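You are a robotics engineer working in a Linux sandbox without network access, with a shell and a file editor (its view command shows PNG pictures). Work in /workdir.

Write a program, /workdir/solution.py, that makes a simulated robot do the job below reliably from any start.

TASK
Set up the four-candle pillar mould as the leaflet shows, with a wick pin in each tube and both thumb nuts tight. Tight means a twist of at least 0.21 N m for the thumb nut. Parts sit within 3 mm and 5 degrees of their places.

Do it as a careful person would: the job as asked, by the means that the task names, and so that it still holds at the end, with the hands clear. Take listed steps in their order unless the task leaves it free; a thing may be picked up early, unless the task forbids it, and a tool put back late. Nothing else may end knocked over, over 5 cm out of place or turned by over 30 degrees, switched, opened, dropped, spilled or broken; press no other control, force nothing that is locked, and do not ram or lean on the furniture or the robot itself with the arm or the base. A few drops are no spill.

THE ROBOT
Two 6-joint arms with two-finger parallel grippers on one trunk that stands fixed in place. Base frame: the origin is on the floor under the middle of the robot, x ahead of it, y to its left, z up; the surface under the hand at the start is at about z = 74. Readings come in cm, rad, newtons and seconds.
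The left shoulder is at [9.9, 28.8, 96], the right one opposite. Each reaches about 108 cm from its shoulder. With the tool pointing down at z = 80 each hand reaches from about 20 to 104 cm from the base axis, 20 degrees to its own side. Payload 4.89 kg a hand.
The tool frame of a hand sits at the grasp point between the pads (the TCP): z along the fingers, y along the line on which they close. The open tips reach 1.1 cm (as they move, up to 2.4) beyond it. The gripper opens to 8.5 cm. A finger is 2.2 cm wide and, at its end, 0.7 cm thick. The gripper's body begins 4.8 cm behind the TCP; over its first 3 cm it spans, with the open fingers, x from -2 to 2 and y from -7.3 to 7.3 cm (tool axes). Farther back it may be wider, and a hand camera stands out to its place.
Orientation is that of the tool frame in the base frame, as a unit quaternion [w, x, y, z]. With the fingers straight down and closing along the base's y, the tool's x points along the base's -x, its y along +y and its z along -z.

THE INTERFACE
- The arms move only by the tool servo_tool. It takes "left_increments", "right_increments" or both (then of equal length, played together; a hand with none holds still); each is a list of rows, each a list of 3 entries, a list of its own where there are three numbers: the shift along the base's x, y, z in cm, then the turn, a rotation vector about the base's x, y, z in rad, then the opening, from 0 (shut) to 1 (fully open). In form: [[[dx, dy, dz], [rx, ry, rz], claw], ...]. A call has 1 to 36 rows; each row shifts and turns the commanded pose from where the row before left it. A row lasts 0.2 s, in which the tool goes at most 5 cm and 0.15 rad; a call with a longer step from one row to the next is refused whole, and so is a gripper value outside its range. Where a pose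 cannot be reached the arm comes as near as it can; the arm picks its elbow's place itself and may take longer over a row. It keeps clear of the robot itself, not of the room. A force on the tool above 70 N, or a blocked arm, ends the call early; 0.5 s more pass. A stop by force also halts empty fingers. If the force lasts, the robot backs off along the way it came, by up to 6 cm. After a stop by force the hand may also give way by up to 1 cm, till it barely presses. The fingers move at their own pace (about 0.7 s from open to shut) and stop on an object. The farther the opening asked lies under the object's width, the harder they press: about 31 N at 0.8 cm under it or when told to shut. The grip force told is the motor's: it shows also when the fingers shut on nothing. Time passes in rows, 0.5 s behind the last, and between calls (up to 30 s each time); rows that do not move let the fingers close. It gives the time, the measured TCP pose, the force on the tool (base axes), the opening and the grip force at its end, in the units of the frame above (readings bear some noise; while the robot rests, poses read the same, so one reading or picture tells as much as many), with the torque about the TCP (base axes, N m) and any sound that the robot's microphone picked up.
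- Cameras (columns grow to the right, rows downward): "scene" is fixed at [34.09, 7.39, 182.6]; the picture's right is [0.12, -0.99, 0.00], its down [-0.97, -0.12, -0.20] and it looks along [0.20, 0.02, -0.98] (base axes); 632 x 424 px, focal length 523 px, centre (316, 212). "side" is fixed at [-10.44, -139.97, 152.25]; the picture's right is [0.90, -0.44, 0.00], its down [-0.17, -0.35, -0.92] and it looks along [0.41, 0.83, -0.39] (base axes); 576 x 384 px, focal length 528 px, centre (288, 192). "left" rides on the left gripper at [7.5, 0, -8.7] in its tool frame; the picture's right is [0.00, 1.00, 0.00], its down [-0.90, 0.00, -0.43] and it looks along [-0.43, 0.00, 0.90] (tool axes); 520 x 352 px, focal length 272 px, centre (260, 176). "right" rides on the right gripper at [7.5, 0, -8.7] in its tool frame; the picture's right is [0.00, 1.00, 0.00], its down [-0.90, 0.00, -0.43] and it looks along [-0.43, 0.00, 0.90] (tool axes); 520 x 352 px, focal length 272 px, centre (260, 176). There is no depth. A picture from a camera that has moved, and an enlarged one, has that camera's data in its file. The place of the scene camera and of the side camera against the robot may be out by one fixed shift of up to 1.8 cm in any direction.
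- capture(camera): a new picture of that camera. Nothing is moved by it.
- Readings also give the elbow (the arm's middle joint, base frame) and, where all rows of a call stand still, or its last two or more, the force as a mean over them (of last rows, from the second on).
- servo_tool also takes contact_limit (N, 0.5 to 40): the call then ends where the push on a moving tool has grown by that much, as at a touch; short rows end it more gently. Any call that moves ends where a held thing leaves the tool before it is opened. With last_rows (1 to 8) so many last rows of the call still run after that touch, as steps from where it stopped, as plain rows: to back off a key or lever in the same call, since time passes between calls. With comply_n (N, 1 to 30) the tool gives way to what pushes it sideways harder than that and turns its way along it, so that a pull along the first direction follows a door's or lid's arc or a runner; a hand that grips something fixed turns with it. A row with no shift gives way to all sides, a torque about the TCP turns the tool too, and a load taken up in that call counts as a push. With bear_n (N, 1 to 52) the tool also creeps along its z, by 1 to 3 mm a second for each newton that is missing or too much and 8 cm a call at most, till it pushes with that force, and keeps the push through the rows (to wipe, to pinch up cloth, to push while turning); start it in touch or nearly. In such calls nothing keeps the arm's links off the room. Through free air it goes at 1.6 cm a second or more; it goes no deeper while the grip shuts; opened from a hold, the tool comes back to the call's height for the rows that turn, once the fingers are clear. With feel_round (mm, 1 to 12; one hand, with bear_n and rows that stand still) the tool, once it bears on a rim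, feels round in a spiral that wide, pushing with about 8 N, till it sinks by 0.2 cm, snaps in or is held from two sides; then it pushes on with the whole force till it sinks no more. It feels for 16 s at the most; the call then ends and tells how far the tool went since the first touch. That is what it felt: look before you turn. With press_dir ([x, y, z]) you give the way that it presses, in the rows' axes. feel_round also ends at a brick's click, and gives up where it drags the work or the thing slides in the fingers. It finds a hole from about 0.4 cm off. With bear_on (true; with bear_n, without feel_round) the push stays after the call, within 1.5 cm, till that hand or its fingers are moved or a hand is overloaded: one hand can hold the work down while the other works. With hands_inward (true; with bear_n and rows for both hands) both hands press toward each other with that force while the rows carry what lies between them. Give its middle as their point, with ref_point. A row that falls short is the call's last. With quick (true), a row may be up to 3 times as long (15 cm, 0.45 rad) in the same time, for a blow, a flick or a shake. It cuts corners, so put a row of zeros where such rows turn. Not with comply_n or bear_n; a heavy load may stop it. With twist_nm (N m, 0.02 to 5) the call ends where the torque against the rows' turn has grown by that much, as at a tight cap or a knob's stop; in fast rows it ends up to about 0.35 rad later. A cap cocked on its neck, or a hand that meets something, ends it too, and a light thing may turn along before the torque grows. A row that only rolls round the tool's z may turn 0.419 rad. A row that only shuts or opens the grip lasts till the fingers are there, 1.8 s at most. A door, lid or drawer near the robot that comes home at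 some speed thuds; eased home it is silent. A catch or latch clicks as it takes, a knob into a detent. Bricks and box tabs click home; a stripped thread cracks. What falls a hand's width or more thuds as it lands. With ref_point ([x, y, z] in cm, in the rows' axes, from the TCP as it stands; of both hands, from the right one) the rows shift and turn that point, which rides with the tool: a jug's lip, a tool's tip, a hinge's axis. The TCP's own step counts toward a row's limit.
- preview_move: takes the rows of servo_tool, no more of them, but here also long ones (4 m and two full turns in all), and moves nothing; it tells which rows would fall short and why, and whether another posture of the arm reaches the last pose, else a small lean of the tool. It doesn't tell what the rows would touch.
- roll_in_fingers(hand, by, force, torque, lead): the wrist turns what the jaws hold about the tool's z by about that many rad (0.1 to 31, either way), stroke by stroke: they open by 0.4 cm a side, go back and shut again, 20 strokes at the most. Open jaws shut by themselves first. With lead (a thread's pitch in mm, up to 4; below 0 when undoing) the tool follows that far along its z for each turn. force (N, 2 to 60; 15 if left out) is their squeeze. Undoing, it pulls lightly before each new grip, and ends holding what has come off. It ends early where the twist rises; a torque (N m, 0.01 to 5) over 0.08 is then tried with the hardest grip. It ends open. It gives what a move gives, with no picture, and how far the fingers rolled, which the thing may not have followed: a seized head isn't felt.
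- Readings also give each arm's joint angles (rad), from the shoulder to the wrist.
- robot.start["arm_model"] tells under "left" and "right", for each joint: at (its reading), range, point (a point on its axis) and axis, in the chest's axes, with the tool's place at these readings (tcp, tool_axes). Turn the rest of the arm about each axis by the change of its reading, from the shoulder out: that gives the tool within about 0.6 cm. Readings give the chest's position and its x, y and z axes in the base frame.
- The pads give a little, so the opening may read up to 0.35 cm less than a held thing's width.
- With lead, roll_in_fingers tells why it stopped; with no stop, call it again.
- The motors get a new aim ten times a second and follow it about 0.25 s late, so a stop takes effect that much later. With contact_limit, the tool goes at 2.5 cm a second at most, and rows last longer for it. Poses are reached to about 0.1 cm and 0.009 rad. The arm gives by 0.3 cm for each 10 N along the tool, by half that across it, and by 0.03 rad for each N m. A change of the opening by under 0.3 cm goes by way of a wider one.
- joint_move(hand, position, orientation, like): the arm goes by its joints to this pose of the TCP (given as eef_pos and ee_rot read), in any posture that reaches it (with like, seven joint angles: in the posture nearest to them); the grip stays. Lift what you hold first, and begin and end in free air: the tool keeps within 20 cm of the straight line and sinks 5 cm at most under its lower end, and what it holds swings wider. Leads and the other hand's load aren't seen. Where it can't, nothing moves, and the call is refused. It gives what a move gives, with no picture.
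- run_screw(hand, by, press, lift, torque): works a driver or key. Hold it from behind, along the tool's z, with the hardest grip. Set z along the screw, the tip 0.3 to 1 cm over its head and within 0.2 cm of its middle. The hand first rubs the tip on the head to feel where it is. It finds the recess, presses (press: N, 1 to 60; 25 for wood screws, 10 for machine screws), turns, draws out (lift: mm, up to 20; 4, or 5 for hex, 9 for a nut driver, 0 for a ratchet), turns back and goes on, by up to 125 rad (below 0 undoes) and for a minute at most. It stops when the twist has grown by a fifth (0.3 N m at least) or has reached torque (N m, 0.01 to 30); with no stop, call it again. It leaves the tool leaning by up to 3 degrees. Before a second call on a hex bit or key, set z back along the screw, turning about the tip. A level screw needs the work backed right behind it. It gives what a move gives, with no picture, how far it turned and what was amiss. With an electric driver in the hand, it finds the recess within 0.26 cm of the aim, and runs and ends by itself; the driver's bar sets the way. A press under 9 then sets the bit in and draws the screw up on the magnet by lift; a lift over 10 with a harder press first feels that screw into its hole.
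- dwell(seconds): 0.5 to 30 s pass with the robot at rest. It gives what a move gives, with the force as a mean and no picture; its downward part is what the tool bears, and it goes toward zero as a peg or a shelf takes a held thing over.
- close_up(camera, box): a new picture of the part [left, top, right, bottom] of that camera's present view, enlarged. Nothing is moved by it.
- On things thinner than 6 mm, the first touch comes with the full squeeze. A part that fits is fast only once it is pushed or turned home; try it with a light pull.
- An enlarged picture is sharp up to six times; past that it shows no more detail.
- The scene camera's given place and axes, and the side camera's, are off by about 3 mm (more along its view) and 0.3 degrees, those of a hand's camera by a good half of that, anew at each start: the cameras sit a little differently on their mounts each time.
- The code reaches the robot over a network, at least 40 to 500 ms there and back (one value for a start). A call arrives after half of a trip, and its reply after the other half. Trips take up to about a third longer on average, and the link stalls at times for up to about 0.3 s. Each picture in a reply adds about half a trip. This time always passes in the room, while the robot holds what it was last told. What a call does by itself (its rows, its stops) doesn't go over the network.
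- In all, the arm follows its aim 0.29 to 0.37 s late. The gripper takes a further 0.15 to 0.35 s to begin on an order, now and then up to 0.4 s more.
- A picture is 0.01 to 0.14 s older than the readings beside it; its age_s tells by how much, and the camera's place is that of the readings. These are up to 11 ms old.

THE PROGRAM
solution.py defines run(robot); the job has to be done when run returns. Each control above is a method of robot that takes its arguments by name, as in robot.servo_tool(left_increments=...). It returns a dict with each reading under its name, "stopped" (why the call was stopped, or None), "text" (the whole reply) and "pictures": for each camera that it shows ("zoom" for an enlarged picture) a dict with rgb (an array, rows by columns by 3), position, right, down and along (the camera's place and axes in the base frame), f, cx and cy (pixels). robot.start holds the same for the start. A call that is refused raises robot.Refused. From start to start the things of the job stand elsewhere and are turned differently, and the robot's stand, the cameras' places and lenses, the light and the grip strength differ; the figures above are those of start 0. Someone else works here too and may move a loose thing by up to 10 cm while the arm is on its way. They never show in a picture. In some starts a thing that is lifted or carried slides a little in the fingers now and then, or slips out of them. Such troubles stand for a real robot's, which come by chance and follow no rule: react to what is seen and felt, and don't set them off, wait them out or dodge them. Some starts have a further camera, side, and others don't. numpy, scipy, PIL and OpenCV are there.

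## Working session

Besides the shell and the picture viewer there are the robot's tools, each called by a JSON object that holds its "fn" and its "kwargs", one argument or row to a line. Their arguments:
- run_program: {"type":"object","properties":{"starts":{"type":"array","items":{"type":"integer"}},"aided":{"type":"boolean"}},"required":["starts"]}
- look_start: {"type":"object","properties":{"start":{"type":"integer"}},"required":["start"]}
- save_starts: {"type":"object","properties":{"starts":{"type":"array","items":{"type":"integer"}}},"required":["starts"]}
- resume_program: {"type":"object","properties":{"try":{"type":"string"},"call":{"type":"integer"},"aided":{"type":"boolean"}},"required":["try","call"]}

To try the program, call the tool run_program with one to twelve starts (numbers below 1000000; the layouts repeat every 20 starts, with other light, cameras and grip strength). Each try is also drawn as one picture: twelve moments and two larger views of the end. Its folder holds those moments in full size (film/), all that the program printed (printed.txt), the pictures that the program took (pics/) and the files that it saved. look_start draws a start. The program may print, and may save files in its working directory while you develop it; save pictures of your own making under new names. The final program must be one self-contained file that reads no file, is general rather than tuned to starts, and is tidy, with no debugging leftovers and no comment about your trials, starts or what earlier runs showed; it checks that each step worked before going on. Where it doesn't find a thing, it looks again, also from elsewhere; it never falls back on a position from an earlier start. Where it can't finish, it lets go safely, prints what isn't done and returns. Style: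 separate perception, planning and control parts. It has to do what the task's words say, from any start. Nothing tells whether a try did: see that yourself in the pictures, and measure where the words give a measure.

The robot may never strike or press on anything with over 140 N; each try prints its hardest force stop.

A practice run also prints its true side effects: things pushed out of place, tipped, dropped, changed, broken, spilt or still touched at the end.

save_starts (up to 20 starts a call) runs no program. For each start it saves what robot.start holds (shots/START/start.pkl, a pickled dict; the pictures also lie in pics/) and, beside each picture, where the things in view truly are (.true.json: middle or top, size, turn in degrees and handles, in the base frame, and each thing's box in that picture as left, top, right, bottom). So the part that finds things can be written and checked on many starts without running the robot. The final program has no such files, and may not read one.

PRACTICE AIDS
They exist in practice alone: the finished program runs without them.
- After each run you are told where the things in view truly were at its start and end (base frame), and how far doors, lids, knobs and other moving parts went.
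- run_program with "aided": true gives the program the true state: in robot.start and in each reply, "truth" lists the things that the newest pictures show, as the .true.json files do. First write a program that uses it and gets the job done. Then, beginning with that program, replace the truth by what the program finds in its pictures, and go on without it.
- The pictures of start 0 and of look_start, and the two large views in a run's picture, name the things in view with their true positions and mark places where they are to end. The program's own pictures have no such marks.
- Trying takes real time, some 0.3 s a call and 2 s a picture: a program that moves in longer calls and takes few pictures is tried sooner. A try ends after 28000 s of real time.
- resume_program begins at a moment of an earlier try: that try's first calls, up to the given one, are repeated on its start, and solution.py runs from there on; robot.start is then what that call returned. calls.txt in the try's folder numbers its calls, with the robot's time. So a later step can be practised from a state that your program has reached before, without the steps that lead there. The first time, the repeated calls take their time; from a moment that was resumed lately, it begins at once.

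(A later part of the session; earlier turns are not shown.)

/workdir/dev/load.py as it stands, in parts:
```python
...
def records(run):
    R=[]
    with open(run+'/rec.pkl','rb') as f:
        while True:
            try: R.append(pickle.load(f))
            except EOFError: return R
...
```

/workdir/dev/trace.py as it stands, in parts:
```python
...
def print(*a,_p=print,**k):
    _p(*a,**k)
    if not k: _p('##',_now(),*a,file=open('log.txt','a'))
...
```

```bash
cd /workdir; cat dev/src/c_plan.py dev/src/d_control.py
```

```text
# =============================================================================================
# Planning
# =============================================================================================

SAFE_LEVEL = STUD_TOP + 1.9
ARM_LENGTH, ARM_OFFSET, WRIST_LENGTH, TOOL_LENGTH = 83.7, 13.4, 10.0, 24.2


def spare_reach(shoulder, pose):
    """By how much the arm falls short of being stretched out at this pose."""
    wrist = pose.position - TOOL_LENGTH * pose.axis - shoulder
    out = np.sqrt(max(wrist[:2] @ wrist[:2] - ARM_OFFSET ** 2, 0))
    lean = np.arctan2(pose.axis[:2] @ unit(wrist[:2]), -pose.axis[2])
    return ARM_LENGTH - np.hypot(out - WRIST_LENGTH * np.cos(lean),
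                                 wrist[2] - WRIST_LENGTH * np.sin(lean))


def within_reach(shoulder, pose, spare=1.5):
    """The pose, drawn toward the shoulder as far as the arm needs."""
    for _ in range(3):
        lack = max(spare - spare_reach(shoulder, pose), 0)
        pose = pose.shifted(lack * unit((shoulder - pose.position) * [1, 1, 0]))
    return pose


def viewpoint(target, distance, yaw=0.0, tilt=0.0, off_axis=0.15):
    """The pose from which the camera has the target in the part of its view above the fingers."""
    pose = Pose.of_tool(np.zeros(3), yaw, tilt)
    sight = CAMERA_AXES @ [0, -np.sin(off_axis), np.cos(off_axis)]
    return pose.shifted(target - pose.world(CAMERA_AT + distance * sight))


def aloft(pose, held=None):
    """The pose straight above or below, at which the hand and its load pass over everything."""
    lowest = pose.position[2] - tip_reach(0) - 0.3
    if held:
        lowest = min(lowest, held.carried_by(pose).surface()[:, 2].min())
    return pose.shifted((SAFE_LEVEL - lowest) * UP)


def path_rows(start, goal, opening, stride):
    """Rows along a straight line, starting and ending gently."""
    shift, turn = goal.position - start.position, goal.tool_angles - start.tool_angles
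    steps = max(np.linalg.norm(shift) / stride, np.abs(turn).sum() / 0.14)
    ease = [0.3, 0.7] if steps > 1.5 else [0.5] if steps > 0.4 else []
    weights = ease + [1.0] * int(np.ceil(max(steps - 2 * sum(ease), 0 if ease else 1))) + ease[::-1]
    shares = np.r_[0, np.cumsum(weights)] / sum(weights)
    poses = [Pose.of_tool(start.position + s * shift, *(start.tool_angles + s * turn)) for s in shares]
    return [[(b.position - a.position).tolist(),
             Rotation.from_matrix(b.axes @ a.axes.T).as_rotvec().tolist(), opening]
            for a, b in zip(poses, poses[1:])]


def clearance(pose, gap, obstacles):
    """The least distance from the obstacles to the gripper on its way in to this pose."""
    near = pose.local(obstacles[np.linalg.norm(obstacles[:, :2] - pose.position[:2], axis=1) < 22])
    boxes = gripper_boxes(gap)
    boxes[:, 0, 2] = -40
    outside = np.maximum(boxes[:, None, 0] - near, near - boxes[:, None, 1])
    distance = np.linalg.norm(np.maximum(outside, 0), axis=2) + np.minimum(outside.max(axis=2), 0)
    return float(distance.min(initial=10))


def wrapped(angle):
    return (angle + np.pi) % (2 * np.pi) - np.pi


def yaws_along(heading):
    """The yaws within the wrist's range at which the jaws close across this direction."""
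    return [yaw for yaw in (wrapped(heading), wrapped(heading + np.pi)) if abs(yaw) < 2.1]


@dataclass
class Grasp:
    pose: Pose
    gap: float
    room: float


def plan_grasp(part, obstacles):
    """The way to take a standing part from above that leaves the most room round the gripper."""
    kind = part.kind
    centre = part.at(kind.tips + tip_reach(kind.width))
    yaws = yaws_along(part.heading) if kind is TROUGH else np.radians(np.arange(-105, 106, 15))
    grasps = [Grasp(pose, kind.width + margin, clearance(pose, kind.width + margin, obstacles))
              for pose in (Pose.of_tool(centre, yaw) for yaw in yaws) for margin in (1.8, 0.9)]
    return max(grasps, key=lambda g: min(g.room, 1.2) + 0.4 * g.gap - 0.1 * abs(g.pose.tool_angles[0]))


def plan_setting(held, target, yaw):
    """The pose of the TCP, near this yaw, that brings a held part onto its target."""
    pose = Pose.of_tool(np.zeros(3), yaw)
    pose = pose.turned(rotation_between(held.carried_by(pose).axis, UP), pose.position)
    if held.kind is TROUGH:
        error = wrapped(2 * (target.heading - held.carried_by(pose).heading)) / 2
        pose = pose.turned(error * UP, pose.position)
    return pose.shifted(target.position - held.carried_by(pose).position)


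def rotation_between(a, b):
    normal = np.cross(a, b)
    return normal / max(np.linalg.norm(normal), 1e-9) * np.arccos(np.clip(a @ b, -1, 1))


def setting_yaw(held, target, base, present_yaw):
    """The jaws close across the base, clear of the studs, with the camera toward the nearer end.

    A pin is so thin that the camera can stay toward the robot, where it sees the whole base.
    """
    if held.kind is PIN:
        across = min(yaws_along(base.heading + np.pi / 2), key=abs)
        return across + 0.08 * (target.position - base.position)[1]
    if held.kind is TROUGH:
        return min(yaws_along(base.heading), key=lambda yaw: abs(yaw - present_yaw))
    outward = target.position - base.position
    return max(yaws_along(base.heading), key=lambda yaw: Pose.of_tool(UP, yaw).axes[:, 0] @ outward)


def choose_move(bench, kind, shoulders, active):
    """Which hand takes which part to which place: the place that is hardest to serve comes first.

    Gives the spare reach of that move too; below zero, no hand reaches both part and place.
    """
    grasps = {part: plan_grasp(part, bench.obstacles(without=part)) for part in bench.loose_of(kind)}

    def best_for(place):
        target = seated(kind, place, bench.base)
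        moves = []
        for part, grasp in grasps.items():
            held = part.relative_to(grasp.pose)
            above = aloft(plan_setting(held, target, grasp.pose.tool_angles[0]), held)
            for side, shoulder in shoulders.items():
                spare = min(spare_reach(shoulder, grasp.pose), spare_reach(shoulder, above), 8) - 0.7
                merit = spare + 3 * min(grasp.room, 1) + 2 * part.score + (side == active) - 20 * (spare < 0)
                moves.append((merit, spare, side, part, place))
        return max(moves, key=lambda move: move[0])[1:]

    return min(map(best_for, bench.open_places(kind)), key=lambda move: move[0])


# =============================================================================================
# Control
# =============================================================================================

STILL = [0.0, 0.0, 0.0]
TOUCH = 4.0
THREAD_PITCH_MM = 1.25
TIGHT = 0.3


class Setback(Exception):
    """A step didn't work; it can be begun again."""


class Impasse(Exception):
    """The job can't go on."""


class Arm:
    """One arm with its gripper and camera."""

    def __init__(self, robot, side):
        self.robot, self.side = robot, side
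        self.reading = robot.start
        self.opening = min(self.gap / FULL_GAP, 1.0)
        self.mount = np.zeros(6)
        self.held = None
        self.shoulder = np.add(robot.start["chest position"], robot.start["arm_model"][side]["point"][0])

    @property
    def pose(self):
        w, x, y, z = self.reading[f"{self.side}_ee_rot"]
        return Pose(np.array(self.reading[f"{self.side}_eef_pos"], float),
                    Rotation.from_quat([x, y, z, w]).as_matrix())

    @property
    def gap(self):
        return float(self.reading[f"{self.side}_finger_gap"])

    @property
    def load(self):
        """The held part where it now is."""
        return self.held.carried_by(self.pose)

    def grips(self, kind):
        return max(kind.width - 0.5, 0.12) < self.gap < kind.width + 0.4

    def play(self, rows, **options):
        """Runs the rows and comes to rest. Tells whether something stopped them."""
        rows = rows + [[STILL, STILL, self.opening]] * 2
        for first in range(0, len(rows), 36):
            self.reading = self.robot.servo_tool(
                **{f"{self.side}_increments": rows[first:first + 36]}, **options)
            if self.reading["stopped"]:
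                break
        stopped = bool(self.reading["stopped"])
        if self.held and stopped and not options:
            self.reading = self.robot.dwell(seconds=0.6)
        if self.held and not self.grips(self.held.kind):
            raise Setback(f"the {self.held.kind.name} slipped out of the fingers")
        return stopped

    def move(self, goal, gap=None, stride=4.5, **options):
        if gap is not None:
            self.opening = min(gap / FULL_GAP, 1.0)
        return self.play(path_rows(self.pose, goal, self.opening, stride), **options)

    def travel(self, goal, gap=None):
        """Rises above everything, if it isn't there yet, and goes to a pose up there."""
        above = aloft(self.pose, self.held)
        if above.position[2] > self.pose.position[2] + 0.6:
            self.move(within_reach(self.shoulder, above, 0.7), stride=3.0)
        if self.move(within_reach(self.shoulder, goal, 0.7), gap):
            raise Setback("the arm was stopped on its way")

    def feel_to(self, goal, stride=0.45, force=TOUCH):
        """Goes slowly, ready to stop at a touch. Tells whether it touched."""
        return self.move(goal, stride=stride, contact_limit=force)

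    def settle(self, goal, tolerance, slant=0.015):
        """Closes in on a pose nearby by small corrections."""
        for _ in range(5):
            pose = self.pose
            point = self.held.position if self.held else np.zeros(3)
            miss = goal.world(point) - pose.world(point)
            turn = Rotation.from_matrix(goal.axes @ pose.axes.T).as_rotvec()
            if np.linalg.norm(turn) < slant:
                if np.hypot(*miss[:2]) < tolerance and abs(miss[2]) < 0.2:
                    return
                turn = np.zeros(3)
            gain = 1.0 if np.linalg.norm(miss) > 0.4 else 0.7
            self.feel_to(pose.turned(gain * turn, pose.world(point)).shifted(gain * miss))

    def set_jaws(self, gap):
        self.opening = min(gap / FULL_GAP, 1.0)
        self.reading = self.robot.servo_tool(**{f"{self.side}_increments": [[STILL, STILL, self.opening]]})

    def release(self):
        width, self.held = self.held.kind.width, None
        self.set_jaws(width + 1.3)

    def look(self):
        picture = self.robot.capture(camera=self.side)["pictures"][self.side]
        return View(picture, self.gap, self.mount)
```

```bash
cd /workdir; cat dev/src/e_job.py; cat dev/hook.py dev/trace.py dev/load.py dev/mk.sh
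```

```text
class Job:
    """The steps of the leaflet, each of them checked."""

    def __init__(self, robot):
        self.robot = robot
        self.arms = {side: Arm(robot, side) for side in ("right", "left")}
        self.arm = self.arms["right"]
        self.bench = None

    # ---- taking turns and looking round -----------------------------------------------------

    def park(self, arm):
        outward = 1 if arm.side == "left" else -1
        y = np.clip(self.bench.base.position[1] + 44 * outward, -50, 45)
        arm.travel(Pose.of_tool([40, y, 112]), FULL_GAP)

    def use(self, side):
        if self.arm.side != side:
            self.park(self.arm)
            self.arm = self.arms[side]

    def look_from(self, pose):
        self.arm.travel(within_reach(self.arm.shoulder, pose, 3.0), FULL_GAP)
        return self.arm.look()

    def first_look(self):
        """Finds the base with the right hand's camera."""
        views = (self.look_from(viewpoint(np.array([x, y, TABLE]), 47, 0, 0.1, 0.25))
                 for x, y in ((66, -10), (76, -25), (58, -20), (76, -5)))
        start = View(self.robot.start["pictures"]["right"], self.arm.gap)
        for view in chain([start], views):
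            base = find_plate(view, BASE, view.open_view)
            if base.score > 0.6:
                return base
        raise Impasse("the base is nowhere to be seen")

    def survey(self):
        """Both cameras look at the base from several sides, to learn their mounts, and at the parts."""
        self.bench = bench = Bench(self.first_look())
        self.park(self.arms["left"])
        of_base, of_table = {}, {}
        for side, outward in (("right", -1), ("left", 1)):
            self.use(side)
            centre = bench.base.at(BASE_TOP - TABLE)
            of_table[side] = [self.look_from(viewpoint(centre + [-8, 33 * outward, 0], 47, 0, 0.1, 0.25))]
            of_base[side] = [self.look_from(viewpoint(centre + [-2, 5 * outward, 0], 46, 0, 0.1, 0.2))]
            of_base[side] += [self.look_from(viewpoint(centre, distance, yaw * outward, tilt))
                              for yaw, tilt, distance in ((1.4, 0.15, 36), (0, 0, 28), (-1.4, 0.15, 36))]
        mounts, bench.base, _ = calibrate(of_base, bench.base)
        for side, mount in mounts.items():
            self.arms[side].mount = mount
            for view in of_table[side] + of_base[side][:2]:
                view.remount(mount)
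                bench.take_in(view)

    def search(self, kind):
        """Looks over the whole table for a part of this kind."""
        centre = self.bench.base.position
        for across in (0, 30, -30, -50) if kind in (PIN, SEAL) else (0, -30, -50, 30):
            self.use("left" if across > 0 or across == 0 and self.arm.side == "left" else "right")
            for ahead in (-10, 12):
                self.bench.take_in(self.look_from(viewpoint(centre + [ahead, across, 0], 40, 0, 0.1)))
                if self.bench.loose_of(kind):
                    return
        raise Impasse(f"no {kind.name} is to be found")

    def find_base_again(self):
        """Looks at the base from above, and seeks it anew if it isn't where it was."""
        arm, bench = self.arm, self.bench
        for distance, yaw in ((40, 0), (48, 0.8), (48, -0.8)):
            pose = viewpoint(bench.base.position, distance, yaw, 0, 0.22)
            arm.travel(within_reach(arm.shoulder, pose.at_height(
                max(pose.position[2], aloft(pose, arm.held).position[2])), 3.0))
            view = arm.look()
            if bench.follow_base(view, arm.held):
                return
            before, bench.base = bench.base, find_plate(view, BASE, view.open_view)
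            if abs(wrapped(bench.base.heading - before.heading)) > np.pi / 2:
                bench.base = bench.base.turned(np.pi * UP, bench.base.position)
            if bench.follow_base(view, arm.held):
                return
            bench.base = before
        raise Impasse("the base is nowhere to be seen")

    # ---- taking a part ----------------------------------------------------------------------

    def pick(self, part):
        arm, bench, kind = self.arm, self.bench, part.kind
        grasp = plan_grasp(part, bench.obstacles(without=part))
        arm.travel(aloft(grasp.pose), FULL_GAP)
        seen = [p for p in bench.take_in(arm.look())
                if p.kind is kind and flat_distance(p.middle, part.middle) < 2.2]
        if not seen:
            bench.loose = [p for p in bench.loose if p is not part]
            raise Setback(f"the {kind.name} isn't where it was")
        part = seen[0]
        grasp = plan_grasp(part, bench.obstacles(without=part))
        arm.travel(aloft(grasp.pose), grasp.gap)
        if arm.feel_to(grasp.pose.shifted(0.1 * UP)):
            raise Setback(f"the fingers met something on their way to the {kind.name}")
        arm.settle(grasp.pose, 0.15)
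        arm.set_jaws(0)
        if not arm.grips(kind):
            arm.set_jaws(grasp.gap)
            raise Setback(f"the fingers missed the {kind.name}")
        held = part.relative_to(arm.pose)
        arm.held = held.shifted([0, -held.position[1], 0])
        bench.loose.remove(part)

    # ---- putting a part home ----------------------------------------------------------------

    def check_hold(self, view, slide):
        held = locate_held(view, self.arm.held, slide)
        if held.score > 0.3:
            self.arm.held = held

    def insert(self, place):
        """Lowers the held part onto its place, starting over where it catches."""
        arm, bench, kind = self.arm, self.bench, self.arm.held.kind
        yaw = setting_yaw(arm.held, seated(kind, place, bench.base), bench.base, arm.pose.tool_angles[0])

        def pose_at(z):
            return plan_setting(arm.held, seated(kind, place, bench.base).at_height(z), yaw)

        slide = 0.05
        for attempt, nudge in enumerate([(0, 0)] * 2 + [(1, 0), (-1, 0), (0, 1), (0, -1)]):
            if kind is PIN:
                above = aloft(pose_at(kind.entry), arm.held)
                arm.travel(above.shifted(15 * above.axes[:, 0]))
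                self.check_hold(arm.look(), slide)
            if attempt == 0 or kind is PIN:
                arm.travel(aloft(pose_at(kind.entry), arm.held))
                self.check_hold(arm.look(), slide) if kind is TUBE else None
            if arm.feel_to(pose_at(kind.entry + 0.7)):
                raise Setback(f"the {kind.name} met something on its way down")
            view = arm.look()
            bench.follow_base(view, arm.held)
            if kind is not PIN:
                self.check_hold(view, slide)
            offset = 0.1 * np.r_[nudge, 0]
            arm.settle(pose_at(kind.entry + 0.6).shifted(offset), 0.2 if kind is SEAL else 0.07,
                       0.005 if kind is TROUGH else 0.015)
            end = pose_at(kind.seat - 0.3).shifted(offset)
            end = end.at_height(max(end.position[2], PIN_TOP - PALM + 0.7))
            if kind is NUT:
                arm.feel_to(end, 0.12)
                return
            touched = arm.feel_to(pose_at(kind.entry - 0.7).shifted(offset), 0.15)
            if not touched and kind.entry - kind.seat > 1.5:
                touched = arm.feel_to(end.shifted(1.0 * UP), 0.3)
            if not touched:
                touched = arm.feel_to(end, 0.15)
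            if not touched or arm.load.position[2] < kind.seat + 0.3:
                return
            if arm.load.position[2] < kind.entry - 0.45:
                arm.feel_to(arm.pose.at_height(end.position[2]), 0.12, 12)
                if arm.load.position[2] < kind.seat + 0.3:
                    return
            arm.move(arm.pose.shifted((kind.entry + 0.7 - arm.load.position[2]) * UP), stride=0.6)
        raise Setback(f"the {kind.name} won't go home")

    def tighten(self, place):
        arm = self.arm
        arm.held = None
        for _ in range(5):
            arm.reading = self.robot.roll_in_fingers(hand=arm.side, by=31, torque=TIGHT, lead=THREAD_PITCH_MM)
            arm.opening = arm.gap / FULL_GAP
            if "twist" in arm.reading["text"]:
                break

    def inspect(self, kind, place):
        part = seated(kind, place, self.bench.base)
        view = self.look_from(aloft(Pose.of_tool(part.position)))
        self.bench.home.add((kind, place))
        if not self.bench.follow_base(view):
            self.find_base_again()
        self.bench.take_in(view)

    def fit_one(self, kind):
        if not self.bench.loose_of(kind):
            self.search(kind)
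        shoulders = {side: arm.shoulder for side, arm in self.arms.items()}
        spare, side, part, place = choose_move(self.bench, kind, shoulders, self.arm.side)
        self.use(side)
        self.pick(part)
        self.insert(place)
        if kind is NUT:
            self.tighten(place)
        else:
            self.arm.release()
        self.inspect(kind, place)

    def regroup(self):
        """After a setback: frees the hand and looks at the place where it happened."""
        arm = self.arm
        if arm.held and arm.grips(arm.held.kind):
            arm.travel(aloft(Pose.of_tool(self.bench.base.position + [-14, 0, 0]), arm.held))
            arm.feel_to(arm.pose.shifted((TABLE - 0.3 - arm.load.position[2]) * UP))
            arm.release()
        arm.held = None
        where = arm.pose.position
        self.bench.take_in(self.look_from(viewpoint(np.r_[where[:2], TABLE], 36, 0, 0.1)))

    def work(self):
        self.survey()
        setbacks = 0
        for kind in LEAFLET_ORDER:
            while self.bench.open_places(kind):
                try:
                    self.fit_one(kind)
                except Setback as setback:
                    print(f"Trying again: {setback}.")
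                    setbacks += 1
                    if setbacks > 12:
                        raise Impasse("too many steps went wrong") from setback
                    self.regroup()
        self.park(self.arm)


def run(robot):
    job = Job(robot)
    try:
        job.work()
    except Impasse as impasse:
        print(f"Not done: {impasse}.")


# ---- development hooks ----
import pickle as _pk, time as _tm
_LOG=[]; _T0=_tm.time()
def log(*a): print(*a,file=open("log.txt","a"))
def keep(tag,**d):
    _pk.dump(dict(tag=tag,**d),open('rec.pkl','ab'))
class _Spy:
    def __init__(s,robot): s._r=robot; s.start=robot.start; s.Refused=robot.Refused; s.n=0; s.last=robot.start
    def __getattr__(s,name):
        f=getattr(s._r,name)
        def g(**k):
            r=f(**k); s.n+=1; s.last=r
            d={a:b for a,b in r.items() if a!='pictures'}
            pics={c:dict(p,rgb=cv2.imencode('.png',p['rgb'])[1].tobytes()) for c,p in (r.get('pictures') or {}).items()}
            keep('call',n=s.n,name=name,args=k,reply=d,pics=pics)
            extra=[l for l in r['text'].split('\n') if not l.startswith(('left_','right_','chest','t:','left joints','right joints','stops so far','truth'))]
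            if name not in('capture','close_up') and (any('changed by as much' not in l for l in extra+[r['stopped']] if l)): log(f"   [{s.n} t={r.get('t')}] {name}",r['stopped'] and r['stopped'][:70],[l[:400] for l in extra if l!=r['stopped'] and 'changed by as much' not in l])
            return r
        return g
import sys as _sys, traceback as _tb
_S={}
def _f(a,n=2): return '['+' '.join(f'{x:.{n}f}' for x in np.ravel(a))+']'
def _dump(p): return p and (p.kind.name,p.position,p.axes,p.score)
def _wrap(cls,name):
    def deco(g):
        f=getattr(cls,name); setattr(cls,name,lambda self,*a,**k:g(f,self,*a,**k))
    return deco
def _now():
    _S['t']=_S['r'].last.get('t') or _S.get('t'); return f"[{_S['r'].n} {_S['t']}]"
@_wrap(Arm,'look')
def _(f,s):
    v=f(s); j=_S['job']; b=j.bench
    fr=_sys._getframe(2); label=fr.f_code.co_name
    if label=='look_from': label=fr.f_back.f_code.co_name
    keep('view',label=label,n=_S['r'].n,h=s.side,gap=s.gap,mount=s.mount,held=_dump(s.held),base=b and _dump(b.base),home=b and [(k.name,p) for k,p in b.home],loose=b and [_dump(p) for p in b.loose])
    return v
@_wrap(Arm,'feel_to')
def _(f,s,goal,*a,**k):
    r=f(s,goal,*a,**k)
    if r: log('     touch',_now(),'tcp',_f(s.pose.position),'goal z %.2f'%goal.position[2],'foot',s.held and _f(_S['job'].bench.base.local(s.load.position)+[0,0,74]),'F',s.reading[s.side+'_ft_force'],a)
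    return r
@_wrap(Job,'pick')
def _(f,s,part):
    log(_now(),'PICK',part.kind.name,s.arm.side,_f(part.position,1),'%.2f'%part.score); f(s,part)
    log('     got gap',s.arm.gap,'N',s.arm.reading[s.arm.side+'_grasp_force'],'held',_f(s.arm.held.position),'yaw %.0f'%np.degrees(s.arm.pose.tool_angles[0]))
    if EXTRA: s.arm.look()
@_wrap(Job,'insert')
def _(f,s,place):
    f(s,place); log('     IN',_now(),place,'foot',_f(s.bench.base.local(s.arm.load.position)+[0,0,74]))
_lh=locate_held
def locate_held(view,held,*a,**k):
    r=_lh(view,held,*a,**k); T=[x for x in _S['r'].last.get('truth',[]) if held.kind.name[-4:] in x['name']]
    t=''
    if T:
        x=min(T,key=lambda x:np.linalg.norm(view.tool.world(held.middle)-x['centre'])); t=f" true mid {_f(view.tool.local(x['centre']))} tilt {x.get('tilt')}"
    log('     hold',_now(),'mid',_f(r.middle),'axis',_f(r.axis[:2],3),'%.2f'%r.score,t); return r
@_wrap(Bench,'follow_base')
def _(f,s,view,held=None):
    b=s.base; r=f(s,view,held)
    if not r or flat_distance(b.position,s.base.position)>0.05: log('     base',_now(),r,_f(s.base.position[:2]-b.position[:2]),'%.4f %.2f'%(s.base.heading-b.heading,s.base.score))
    return r
@_wrap(Job,'survey')
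def _(f,s):
    f(s); log(_now(),'survey',_f(s.bench.base.position),[len(s.bench.loose_of(k)) for k in LEAFLET_ORDER],[_f(a.mount,3) for a in s.arms.values()])
def print(*a,_p=print,**k):
    _p(*a,**k)
    if not k: _p('##',_now(),*a,file=open('log.txt','a'))
_init=Job.__init__
def _i(s,robot): _init(s,robot); _S['job']=s
Job.__init__=_i
_run=run
def run(robot):
    _S['r']=_Spy(robot)
    try: _run(_S['r'])
    except BaseException: log(_tb.format_exc()); raise
    finally: log('END',_now(),'real %.0f'%(_tm.time()-_T0))
EXTRA=True
# nut experiment
def _tighten(s,place):
    a=s.arm; h=a.side
    if not any(k is NUT for k,_ in s.bench.home):
        pass
    else:
        a.play([[STILL,[0,0,-0.14],0]]*14,bear_n=4); log('     after bear',_f(a.pose.position),a.reading['text'].split('\n')[-3:])
        t=a.move(a.pose.shifted(0.25*UP),stride=0.06,contact_limit=4); log('     pull',t,_f(a.pose.position),a.reading[h+'_ft_force'])
    a.held=None
    for i in range(4):
        z=a.pose.position[2]
        a.reading=s.robot.roll_in_fingers(hand=h,by=31,torque=TIGHT,lead=THREAD_PITCH_MM); a.opening=a.gap/FULL_GAP
        log('     rolled',_now(),_f(a.pose.position),'dz %.2f'%(a.pose.position[2]-z),'gap',a.gap,_f(a.pose.tool_angles)); a.look()
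        if abs(a.pose.position[2]-z)<0.1 and i: break
Job.tighten=_tighten

@_wrap(Job,'fit_one')
def _(f,s,kind):
    if not s.bench.loose_of(kind):
        s.bench.home.add((kind,s.bench.open_places(kind)[0])); log('SKIP',kind.name); return
    f(s,kind)
@_wrap(Job,'regroup')
def _(f,s):
    k=s.arm.held and s.arm.held.kind; where=s.arm.held and s.arm.load.position; f(s)
    if k: log('     lost at',_f(where,1),[(x['centre'],x.get('tilt')) for x in _S['r'].last.get('truth',[]) if k.name[-4:] in x['name']])
    if k: s.bench.home|={(k,p) for p in s.bench.open_places(k) for x in _S['r'].last.get('truth',[]) if k.name[-4:] in x['name'] and flat_distance(seated(k,p,s.bench.base).middle,x['centre'])<0.5}
import glob,pickle,json,time
from PIL import Image
exec(''.join(open(f).read() for f in sorted(glob.glob('/workdir/dev/src/[a-e]_*.py'))))
from lib import tile
np.set_printoptions(suppress=True,linewidth=200,precision=3)
NAME={PIN:'wick pin',SEAL:'mould seal',TUBE:'mould tube',SPACER:'spacer sleeve',NUT:'thumb nut'}
def dots(im,v,P,col=(0,255,255),k=1):
    for q in v.project(P)*k: cv2.circle(im,(int(q[0]),int(q[1])),0,col,1)
def records(run):
    R=[]
    with open(run+'/rec.pkl','rb') as f:
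        while True:
            try: R.append(pickle.load(f))
            except EOFError: return R
def picture(call):
    p=dict(list(call['pics'].values())[0]); p['rgb']=cv2.imdecode(np.frombuffer(p['rgb'],np.uint8),1); return p
def truth(run):
    s=int(run.split('start')[-1])%20; T={}
    for f in glob.glob(f'/workdir/shots/{s}/pics/*.true.json'):
        for x in json.load(open(f))['things']: T[(x['name'],tuple(x['centre']))]=x
    return list(T.values())
#!/bin/bash
# mk.sh exp | dev | final
cd /workdir
case $1 in
 exp) cat dev/src/[a-e]_*.py dev/hook.py dev/exp.py > solution.py;;
 dev) cat dev/src/[a-e]_*.py dev/hook.py dev/trace.py > solution.py;;
 final) cat dev/src/[a-e]_*.py > solution.py;;
esac
python3 -c "import ast;ast.parse(open('solution.py').read())"; date
```

```bash
cd /workdir; ls runs/014_start6 runs/014_start6/film | head -50; grep -n -i -A40 "PICK pouring" runs/014_start6/log.txt | cut -c1-220 | head -120
```

```text
runs/014_start6:
calls.txt
film
film.png
log.txt
pics
printed.txt
rec.pkl
solution.py

runs/014_start6/film:
00_0s.png
01_43s.png
02_87s.png
03_133s.png
04_192s.png
05_274s.png
06_345s.png
07_495s.png
08_685s.png
09_850s.png
10_1064s.png
11_1233s.png
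71:[281 642.3] PICK pouring trough right [81.8 -9.0 74.0] 0.98
72-     got gap 5.38 N 24.8 held [0.06 0.00 2.77] yaw -75
73-     base [292 642.3] False [0.00 0.00] 0.0000 1.00
74-     hold [292 642.3] mid [0.03 0.01 1.64] axis [0.003 0.002] 0.78  true mid [-0.04 0.09 1.72] tilt 0
75-     touch [297 687.2] tcp [67.93 -6.00 87.79] goal z 87.24 foot [0.02 0.03 85.05] F [-0.1, -0.7, -1.6] (0.15,)
76-     IN [297 687.2] 0.0 foot [0.02 0.03 85.05]
77-[301 687.2] PICK spacer sleeve right [55.9 8.0 74.0] 0.68
78-     got gap 1.89 N 24.9 held [-0.00 0.00 2.95] yaw 0
79-     hold [313 687.2] mid [-0.14 0.02 2.03] axis [0.006 0.004] 0.96  true mid [-0.01 -0.04 1.96] tilt 0
80-     touch [316 727.6] tcp [67.96 -18.95 91.81] goal z 91.38 foot [-12.86 0.02 88.78] F [1.0, 0.4, 0.1] (0.15,)
81-     hold [319 727.6] mid [-0.18 0.01 2.08] axis [0.007 0.004] 0.64  true mid [-0.00 -0.05 1.95] tilt 0
82-     touch [322 740.2] tcp [67.97 -18.82 88.85] goal z 88.49 foot [-12.72 0.00 85.76] F [-0.4, -0.1, 0.6] (0.15,)
83-     IN [322 740.2] -12.8 foot [-12.72 0.00 85.76]
84-     base [326 740.2] True [0.05 -0.03] -0.0005 1.00
85-[326 740.2] PICK spacer sleeve right [50.3 -20.6 74.0] 0.55
86-     got gap 1.84 N 24.2 held [0.08 0.00 3.06] yaw -0
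87-     hold [337 740.2] mid [0.03 0.02 2.16] axis [-0.004 0.004] 0.61  true mid [0.09 0.11 2.10] tilt 0
88-     touch [339 777.3] tcp [67.92 6.79 91.96] goal z 91.51 foot [12.82 0.01 88.80] F [0.9, -1.8, 0.9] (0.15,)
89-     hold [342 777.3] mid [-0.00 0.02 2.20] axis [-0.003 0.004] 0.85  true mid [0.04 0.04 2.06] tilt 1
90-     touch [343 783.4] tcp [68.00 6.83 91.96] goal z 91.55 foot [12.81 -0.11 88.76] F [-0.1, -1.1, 0.3] (0.15,)
91-     hold [346 783.4] mid [-0.05 0.03 2.29] axis [-0.003 0.004] 0.64  true mid [0.09 0.08 2.14] tilt 1
92-     touch [350 793.3] tcp [68.07 6.97 92.10] goal z 91.64 foot [12.86 -0.21 88.81] F [-0.3, -0.9, 1.0] (0.15,)
93-     hold [353 793.3] mid [-0.09 0.03 2.36] axis [-0.003 0.004] 0.68  true mid [0.06 0.05 2.06] tilt 1
94-     touch [355 801.3] tcp [67.83 6.86 91.99] goal z 91.71 foot [12.72 0.03 88.63] F [1.2, -0.8, 0.6] (0.15,)
95-     hold [358 801.3] mid [-0.07 0.02 2.32] axis [-0.003 0.004] 0.83  true mid [0.08 0.04 2.08] tilt 1
96-     touch [364 814.4] tcp [67.88 7.01 92.12] goal z 91.66 foot [12.89 -0.02 88.81] F [-0.6, 0.5, 0.4] (0.15,)
97-     hold [367 814.4] mid [-0.05 0.02 2.28] axis [-0.003 0.004] 0.89  true mid [0.09 0.08 2.08] tilt 1
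98-     touch [369 823.9] tcp [67.91 6.76 90.39] goal z 89.68 foot [12.64 -0.05 87.11] F [2.2, -2.9, -0.3] (0.3,)
99-     IN [370 828.4] 12.8 foot [12.64 -0.06 85.71]
100-     base [374 828.4] True [0.07 0.04] 0.0038 1.00
101-[374 828.4] PICK thumb nut right [54.9 -13.1 74.0] 1.00
102-     got gap 2.86 N 25.0 held [0.03 0.00 2.61] yaw -0
103-     hold [386 828.4] mid [0.10 0.01 1.84] axis [0.002 -0.002] 0.45  true mid [0.09 0.02 1.84] tilt 0
104-     touch [388 868.0] tcp [67.99 -18.72 91.33] goal z 90.04 foot [-12.89 -0.01 88.69] F [-1.6, -2.5, -1.1] (0.12,)
105-     IN [388 868.0] -12.8 foot [-12.89 -0.01 88.69]
106-   [389 t=935.4] roll_in_fingers None ['fingers rolled: 19.722', 'strokes: 7']
107-     rolled [389 935.4] [67.97 -18.83 91.15] dz -0.18 gap 4.31 [-2.44 -0.00 -0.00]
108-   [391 t=1000.2] roll_in_fingers None ['fingers rolled: 15.708', 'strokes: 6']
109-     rolled [391 1000.2] [67.92 -18.82 90.85] dz -0.30 gap 4.44 [-2.44 0.00 0.01]
110-   [393 t=1064.0] roll_in_fingers None ['fingers rolled: 15.708', 'strokes: 6']
111-     rolled [393 1064.0] [67.89 -18.90 90.61] dz -0.24 gap 4.44 [-2.43 0.01 -0.01]
```

```bash
cd /workdir; grep -n -i -A60 "PICK pouring" runs/014_start4/log.txt | cut -c1-220 | head -100; cat dev/lib.py
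```

```text
69:[263 636.0] PICK pouring trough right [88.0 -3.6 74.0] 0.87
70-   [264 t=647.8] servo_tool None ['right hand out of reach, approached as far as the arm can: row 13 (row 13: joint 3 at its end (1 is at the shoulder); short by 0.6 cm and 0.052 rad)']
71-   [266 t=649.5] servo_tool None ['right hand out of reach, approached as far as the arm can: row 2 (row 2: joint 3 at its end (1 is at the shoulder); short by 0.7 cm and 0.035 rad)']
72-     got gap 5.39 N 34.8 held [-0.06 0.00 2.51] yaw -89
73-   [271 t=664.5] servo_tool None ['right hand out of reach, approached as far as the arm can: row 7 (row 7: joint 3 at its end (1 is at the shoulder); short by 1.1 cm and 0.0 rad)']
74-     base [274 636.0] False [0.00 0.00] 0.0000 1.00
75-     hold [274 636.0] mid [-0.07 0.04 1.42] axis [0.002 0.000] 0.77  true mid [-0.04 0.13 1.47] tilt 0
76-     touch [280 681.3] tcp [72.96 -5.95 89.73] goal z 88.02 foot [0.03 -0.10 87.21] F [0.9, -0.6, -3.1] (0.3,)
77-     IN [281 687.6] 0.0 foot [0.04 -0.07 85.02]
78-[285 687.6] PICK spacer sleeve right [61.2 -0.7 74.0] 0.71
79-     got gap 1.87 N 34.9 held [-0.03 0.00 3.02] yaw 0
80-     hold [297 687.6] mid [-0.14 0.03 2.09] axis [0.000 0.008] 1.00  true mid [-0.07 -0.01 2.01] tilt 0
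81-     touch [301 735.8] tcp [72.99 -18.92 88.90] goal z 88.49 foot [-12.77 -0.00 85.81] F [-0.4, 0.5, 0.8] (0.15,)
82-     IN [301 735.8] -12.8 foot [-12.77 -0.00 85.81]
83-[305 735.8] PICK spacer sleeve right [62.4 -13.7 74.0] 0.62
84-     got gap 1.87 N 34.9 held [-0.01 0.00 2.92] yaw -0
85-     hold [316 735.8] mid [-0.10 0.02 2.04] axis [-0.002 0.002] 0.82  true mid [-0.03 0.12 1.91] tilt 0
86-     touch [317 772.7] tcp [72.98 6.95 91.77] goal z 91.39 foot [12.83 -0.09 88.73] F [-0.5, -0.5, 0.3] (0.15,)
87-     hold [320 772.7] mid [-0.16 0.04 2.13] axis [-0.001 0.002] 0.93  true mid [-0.06 0.15 1.99] tilt 0
88-     touch [324 785.1] tcp [72.93 6.91 90.61] goal z 89.53 foot [12.69 -0.07 87.48] F [2.6, -1.9, -1.4] (0.3,)
89-     IN [325 790.4] 12.8 foot [12.69 -0.13 85.70]
90-[329 790.4] PICK thumb nut right [68.9 -44.7 74.0] 0.99
91-     got gap 2.9 N 35.0 held [-0.00 0.00 2.76] yaw -0
92-     hold [340 790.4] mid [0.08 0.01 1.99] axis [0.004 -0.000] 0.38  true mid [3.38 13.55 17.82] tilt 0
93-     touch [343 833.6] tcp [72.99 -18.80 91.47] goal z 90.19 foot [-12.88 -0.05 88.68] F [0.0, -1.5, -0.7] (0.12,)
94-     IN [343 833.6] -12.8 foot [-12.88 -0.05 88.68]
95-   [344 t=902.9] roll_in_fingers None ['fingers rolled: 19.722', 'strokes: 7']
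96-     rolled [344 902.9] [73.02 -18.80 91.33] dz -0.14 gap 4.33 [-2.44 -0.01 -0.00]
97-   [346 t=969.5] roll_in_fingers None ['fingers rolled: 15.708', 'strokes: 6']
98-     rolled [346 969.5] [73.05 -18.79 91.11] dz -0.22 gap 4.43 [-2.42 -0.01 -0.00]
99-   [348 t=1035.2] roll_in_fingers None ['fingers rolled: 15.708', 'strokes: 6']
100-     rolled [348 1035.2] [73.03 -18.83 90.88] dz -0.23 gap 4.43 [-2.42 0.00 -0.01]
101-   [350 t=1063.1] roll_in_fingers the twist at the wrist rose to the torque asked for ['fingers rolled: 1.868', 'strokes: 3', 'stopped: the twist at the wrist rose to the torque asked for']
102-     rolled [350 1063.1] [73.02 -18.84 90.87] dz -0.01 gap 4.43 [-0.73 0.01 0.00]
103-[354 1063.1] PICK thumb nut right [59.1 -22.2 74.0] 0.98
104-     got gap 2.96 N 34.7 held [0.07 0.00 2.68] yaw 0
105-     touch [365 1096.3] tcp [72.85 6.64 92.72] goal z 92.43 foot [12.71 0.07 90.04] F [-0.2, 0.0, -0.1] ()
106-## [365 1096.3] Trying again: the thumb nut met something on its way down.
107-     touch [369 1111.9] tcp [58.80 -5.96 76.68] goal z 76.38 foot [0.07 14.20 74.00] F [-0.1, 0.4, 1.2] ()
108-     lost at [72.8 6.7 90.0] [([58.8, -6.0, 74.8], 0)]
109-[373 1111.9] PICK thumb nut right [58.8 -6.0 74.0] 0.95
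110-     got gap 2.96 N 34.5 held [0.10 0.00 2.58] yaw 0
111-     touch [383 1145.2] tcp [73.05 6.71 92.65] goal z 92.33 foot [12.80 -0.13 90.07] F [-0.6, -0.2, 0.2] ()
112-## [383 1145.2] Trying again: the thumb nut met something on its way down.
113-     lost at [73.1 6.8 90.1] [([58.9, -6.0, 74.8], 0)]
114-[391 1145.2] PICK thumb nut right [58.8 -6.0 74.0] 0.94
115-     got gap 2.94 N 34.9 held [-0.02 0.00 2.67] yaw 0
116-     touch [402 1194.5] tcp [72.98 6.81 92.75] goal z 92.42 foot [12.78 -0.07 90.08] F [-0.2, 0.2, 0.4] ()
117-## [402 1194.5] Trying again: the thumb nut met something on its way down.
118-     touch [406 1209.9] tcp [58.99 -5.93 76.68] goal z 76.37 foot [0.09 13.92 74.01] F [-0.2, 0.4, 1.0] ()
119-     lost at [73.0 6.8 90.1] [([59.1, -5.9, 74.8], 0)]
120-[410 1209.9] PICK thumb nut right [59.0 -5.9 74.0] 0.98
121-     got gap 2.95 N 34.9 held [0.08 0.00 2.83] yaw -0
122-     touch [420 1241.6] tcp [72.84 6.66 92.89] goal z 92.58 foot [12.73 0.07 90.06] F [-0.5, 0.0, 0.5] ()
123-## [420 1241.6] Trying again: the thumb nut met something on its way down.
124-     touch [424 1257.1] tcp [58.88 -6.06 76.84] goal z 76.53 foot [-0.02 14.12 74.01] F [0.6, 0.5, 0.0] ()
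125-     lost at [72.9 6.7 90.1] [([58.9, -6.1, 74.8], 0)]
126-[428 1257.1] PICK thumb nut right [58.8 -6.0 74.0] 0.93
127-     got gap 2.96 N 35.0 held [-0.12 0.00 2.57] yaw 0
128-     touch [438 1289.1] tcp [72.90 6.97 92.66] goal z 92.32 foot [12.87 0.01 90.09] F [-0.4, 0.1, 0.6] ()
129-## [438 1289.1] Trying again: the thumb nut met something on its way down.
import numpy as np, pickle, cv2, json
from scipy.spatial.transform import Rotation as Rot
from scipy import ndimage as ndi
from scipy.optimize import least_squares
from PIL import Image
def proj(c,P):
    d=np.asarray(P,float)-c['position']; z=d@c['along']
    return np.stack([c['cx']+c['f']*(d@c['right'])/z, c['cy']+c['f']*(d@c['down'])/z],-1)
def ray(c,u):
    u=np.asarray(u,float)
    return np.asarray(c['along'])+(u[...,:1]-c['cx'])/c['f']*np.asarray(c['right'])+(u[...,1:]-c['cy'])/c['f']*np.asarray(c['down'])
def onz(c,u,z):
    r=ray(c,u); return c['position']+r*((z-c['position'][2])/r[...,2:3])
def tri(cs,us):
    A=np.zeros((3,3)); b=np.zeros(3)
    for c,u in zip(cs,us):
        r=ray(c,u); r/=np.linalg.norm(r); M=np.eye(3)-np.outer(r,r); A+=M; b+=M@c['position']
    return np.linalg.solve(A,b)
def loadpic(base):
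    c=json.load(open(base+'.json')); c={k:(np.array(v) if isinstance(v,list) else v) for k,v in c.items()}
    c['rgb']=np.array(Image.open(base+'.png').convert('RGB')); return c
def tile(ims,cols):
    h=max(i.shape[0] for i in ims); w=max(i.shape[1] for i in ims); rows=(len(ims)+cols-1)//cols
    M=np.zeros((rows*h,cols*w,3),np.uint8)
    for k,i in enumerate(ims): M[k//cols*h:k//cols*h+i.shape[0],k%cols*w:k%cols*w+i.shape[1]]=i
    return M
def edges(img,uv,nrm,reach,step=0.25,sig=0.7):
    """offset along nrm of strongest falling edge (bright inside -> dark outside)"""
    t=np.arange(-reach,reach+1e-6,step)
    P=uv[:,None,:]+t[None,:,None]*nrm[:,None,:]-0.5
    prof=ndi.map_coordinates(img,[P[...,1],P[...,0]],order=1,mode='nearest')
    g=-ndi.gaussian_filter1d(prof,sig/step,axis=1,order=1,mode='nearest')/step
    k=np.clip(g.argmax(1),1,len(t)-2); i=np.arange(len(uv))
    a,b,c=g[i,k-1],g[i,k],g[i,k+1]
    off=t[k]+step*np.clip(0.5*(a-c)/np.minimum(a-2*b+c,-1e-9),-1,1)
    h,w=img.shape
    ok=(uv[:,0]>2)&(uv[:,1]>2)&(uv[:,0]<w-2)&(uv[:,1]<h-2)&(np.abs(off)<reach-0.3)
    return off,b*ok
def corr(c,d):
    """camera with mount error d (3 shift, 3 rot; camera axes)"""
    A=np.array([c['right'],c['down'],c['along']]).T
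    B=A@Rot.from_rotvec(d[3:]).as_matrix()
    o=dict(c); o['position']=c['position']+A@d[:3]; o['right'],o['down'],o['along']=B.T
    return o
def fitcirc(cams,imgs,p0,free=(1,1,1,1),pol=1,reaches=(8,4,2,2),thr=4,arc=None):
    """circle x,y,z,r ; pol=1 bright inside"""
    p=np.array(p0,float); free=np.array(free,bool); th=np.linspace(0,2*np.pi,72,endpoint=False); u=np.c_[np.cos(th),np.sin(th),0*th]
    for reach in reaches:
        obs=[]
        for c,g in zip(cams,imgs):
            P=p[:3]+p[3]*u; uv=proj(c,P); tg=proj(c,P+0.01*np.cross([0,0,1],u))-uv
            n=np.c_[tg[:,1],-tg[:,0]]; n/=np.linalg.norm(n,axis=1)[:,None]; n*=np.sign(((proj(c,P+0.01*u)-uv)*n).sum(1))[:,None]
            o,s=edges(g*pol,uv,n,reach); ok=s>thr
            if arc is not None:
                v=c['position']-p[:3]; v[2]=0; ok&=arc*(u@v/np.linalg.norm(v))>-0.1
            obs.append((ok,uv+o[:,None]*n,n))
        def res(q):
            pp=p.copy(); pp[free]=q
            return np.concatenate([((proj(c,pp[:3]+pp[3]*u)-e)*n).sum(1)[ok] for c,(ok,e,n) in zip(cams,obs)])
        f=least_squares(res,p[free],loss='cauchy',f_scale=0.4); p[free]=f.x
    return p,np.median(abs(f.fun)),len(f.fun)
def draw(c,circs,k=1):
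    im=cv2.resize(c['rgb'],None,fx=k,fy=k,interpolation=cv2.INTER_CUBIC); th=np.linspace(0,2*np.pi,40,endpoint=False); u=np.c_[np.cos(th),np.sin(th),0*th]
    for p in circs:
        for q in proj(c,np.array(p[:3])+p[3]*u)*k: cv2.circle(im,(int(q[0]),int(q[1])),0,(0,255,255),1)
    return im
```

```bash
cd /workdir/dev; cat > tmp.py <<'E'
from load import *
for run in ('014_start6','014_start4'):
    R=records('/workdir/runs/'+run)
    calls={r['n']:r for r in R if r['tag']=='call'}
    print(run)
    for r in R:
        if r['tag']=='view' and r['n']>(280 if '6' in run[-1] else 262) and r['n']<400:
            T=calls[r['n']]['reply'].get('truth',[])
            print(r['n'],r['label'],[(x['name'][-6:],x['centre'],x.get('tilt')) for x in T if ('trough' in x['name'] or 'spacer' in x['name']) and x['centre'][2]>80])
E
python3 tmp.py | cut -c1-200
```

```text
014_start6
281 inspect []
283 pick []
288 _ []
292 insert [('trough', [68.0, -5.9, 91.1], 0)]
301 inspect [('trough', [68.0, -6.0, 86.1], 0)]
303 pick [('trough', [68.0, -6.0, 86.1], 0)]
309 _ [('trough', [68.0, -6.0, 86.1], 0)]
313 insert [('trough', [68.0, -6.0, 86.1], 0), ('sleeve', [68.0, -18.6, 90.8], 0)]
319 insert [('trough', [68.0, -6.0, 86.1], 0), ('sleeve', [68.0, -18.9, 90.9], 0)]
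326 inspect [('trough', [68.0, -6.0, 86.1], 0), ('sleeve', [68.0, -18.8, 86.9], 0)]
328 pick [('trough', [68.0, -6.0, 86.1], 0), ('sleeve', [68.0, -18.8, 86.9], 0)]
333 _ [('trough', [68.0, -6.0, 86.1], 0), ('sleeve', [68.0, -18.8, 86.9], 0)]
337 insert [('trough', [68.0, -6.0, 86.1], 0), ('sleeve', [67.8, 7.0, 90.7], 0), ('sleeve', [68.0, -18.8, 86.9], 0)]
342 insert [('trough', [68.0, -6.0, 86.1], 0), ('sleeve', [67.9, 6.8, 90.9], 1), ('sleeve', [68.0, -18.8, 86.9], 0)]
346 insert [('trough', [68.0, -6.0, 86.1], 0), ('sleeve', [67.9, 7.0, 90.9], 1), ('sleeve', [68.0, -18.8, 86.9], 0)]
353 insert [('trough', [68.0, -6.0, 86.1], 0), ('sleeve', [67.9, 7.0, 91.0], 1), ('sleeve', [68.0, -18.8, 86.9], 0)]
358 insert [('trough', [68.0, -6.0, 86.1], 0), ('sleeve', [67.9, 7.0, 91.0], 1), ('sleeve', [68.0, -18.8, 86.9], 0)]
367 insert [('trough', [68.0, -6.0, 86.1], 0), ('sleeve', [67.9, 6.9, 91.1], 1), ('sleeve', [68.0, -18.8, 86.9], 0)]
374 inspect [('trough', [68.0, -6.0, 86.1], 0), ('sleeve', [68.0, 6.8, 86.9], 0), ('sleeve', [68.0, -18.8, 86.9], 0)]
376 pick [('trough', [68.0, -6.0, 86.1], 0), ('sleeve', [68.0, 6.8, 86.9], 0), ('sleeve', [68.0, -18.8, 86.9], 0)]
382 _ [('trough', [68.0, -6.0, 86.1], 0), ('sleeve', [68.0, 6.8, 86.9], 0), ('sleeve', [68.0, -18.8, 86.9], 0)]
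386 insert [('trough', [68.0, -6.0, 86.1], 0), ('sleeve', [68.0, 6.8, 86.9], 0), ('sleeve', [68.0, -18.8, 86.9], 0)]
390 _tighten [('trough', [67.9, -6.0, 86.1], 0), ('sleeve', [68.0, 6.8, 86.9], 0), ('sleeve', [67.9, -18.8, 86.9], 0)]
392 _tighten [('trough', [67.9, -6.0, 86.1], 0), ('sleeve', [68.0, 6.8, 86.9], 0), ('sleeve', [67.9, -18.8, 86.9], 0)]
394 _tighten [('trough', [68.0, -6.1, 86.9], 5), ('sleeve', [68.0, 6.7, 88.8], 5), ('sleeve', [68.0, -18.9, 86.7], 1)]
396 _tighten [('trough', [68.0, -6.1, 87.0], 5), ('sleeve', [68.0, 6.7, 89.0], 5), ('sleeve', [68.0, -18.9, 86.6], 1)]
399 inspect [('trough', [68.0, -6.1, 87.0], 5), ('sleeve', [68.0, 6.7, 89.0], 5), ('sleeve', [68.0, -18.9, 86.6], 1)]
014_start4
263 inspect []
265 pick []
270 _ []
274 insert [('trough', [72.9, -6.0, 91.0], 0)]
285 inspect [('trough', [72.9, -6.0, 86.1], 0)]
287 pick [('trough', [72.9, -6.0, 86.1], 0)]
293 _ [('trough', [72.9, -6.0, 86.1], 0)]
297 insert [('trough', [72.9, -6.0, 86.1], 0), ('sleeve', [72.9, -18.8, 90.8], 0)]
305 inspect [('trough', [72.9, -6.0, 86.1], 0), ('sleeve', [73.0, -18.9, 86.9], 0)]
307 pick [('trough', [72.9, -6.0, 86.1], 0), ('sleeve', [73.0, -18.9, 86.9], 0)]
312 _ [('trough', [72.9, -6.0, 86.1], 0), ('sleeve', [73.0, -18.9, 86.9], 0)]
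316 insert [('trough', [72.9, -6.0, 86.1], 0), ('sleeve', [73.0, 6.8, 90.9], 0), ('sleeve', [73.0, -18.9, 86.9], 0)]
320 insert [('trough', [72.9, -6.0, 86.1], 0), ('sleeve', [72.9, 6.8, 90.8], 0), ('sleeve', [73.0, -18.8, 86.9], 0)]
329 inspect [('trough', [72.9, -6.0, 86.1], 0), ('sleeve', [73.0, 6.8, 86.9], 0), ('sleeve', [73.0, -18.8, 86.9], 0)]
331 pick [('trough', [72.9, -6.0, 86.1], 0), ('sleeve', [73.0, 6.8, 86.9], 0), ('sleeve', [73.0, -18.8, 86.9], 0)]
336 _ [('trough', [72.9, -6.0, 86.1], 0), ('sleeve', [73.0, 6.8, 86.9], 0), ('sleeve', [73.0, -18.8, 86.9], 0)]
340 insert [('trough', [72.9, -6.0, 86.1], 0), ('sleeve', [73.0, 6.8, 86.9], 0), ('sleeve', [73.0, -18.8, 86.9], 0)]
345 _tighten [('trough', [73.0, -6.0, 86.1], 0), ('sleeve', [73.0, 6.8, 86.9], 0), ('sleeve', [73.0, -18.8, 86.9], 0)]
347 _tighten [('trough', [73.0, -6.0, 86.1], 0), ('sleeve', [73.0, 6.8, 86.9], 0), ('sleeve', [73.0, -18.8, 86.9], 0)]
349 _tighten [('trough', [73.0, -6.1, 86.9], 5), ('sleeve', [73.0, 6.7, 88.8], 5), ('sleeve', [73.1, -18.8, 86.7], 1)]
351 _tighten [('trough', [73.0, -6.1, 87.0], 5), ('sleeve', [73.0, 6.7, 89.0], 5), ('sleeve', [73.0, -18.8, 86.6], 1)]
354 inspect [('trough', [73.0, -6.1, 87.0], 5), ('sleeve', [73.0, 6.7, 89.0], 5), ('sleeve', [73.0, -18.8, 86.6], 1)]
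356 pick [('trough', [73.0, -6.1, 87.0], 5), ('sleeve', [73.0, 6.7, 89.0], 5), ('sleeve', [73.0, -18.8, 86.6], 1)]
362 _ [('trough', [73.0, -6.1, 87.0], 5), ('sleeve', [73.0, 6.7, 89.0], 5), ('sleeve', [73.0, -18.8, 86.6], 1)]
373 regroup [('trough', [73.0, -6.1, 87.0], 5), ('sleeve', [73.0, 6.7, 89.0], 5), ('sleeve', [73.0, -18.8, 86.6], 1)]
375 pick [('trough', [73.0, -6.1, 87.0], 5), ('sleeve', [73.0, 6.7, 89.0], 5), ('sleeve', [73.0, -18.8, 86.6], 1)]
380 _ [('trough', [73.0, -6.1, 87.0], 5), ('sleeve', [73.0, 6.7, 89.0], 5), ('sleeve', [73.0, -18.8, 86.6], 1)]
391 regroup [('trough', [73.0, -6.1, 87.0], 5), ('sleeve', [73.0, 6.7, 89.0], 5), ('sleeve', [73.0, -18.8, 86.6], 1)]
393 pick [('trough', [73.0, -6.1, 87.0], 5), ('sleeve', [73.0, 6.7, 89.0], 5), ('sleeve', [73.0, -18.8, 86.6], 1)]
399 _ [('trough', [73.0, -6.1, 87.0], 5), ('sleeve', [73.0, 6.7, 89.0], 5), ('sleeve', [73.0, -18.8, 86.6], 1)]
```

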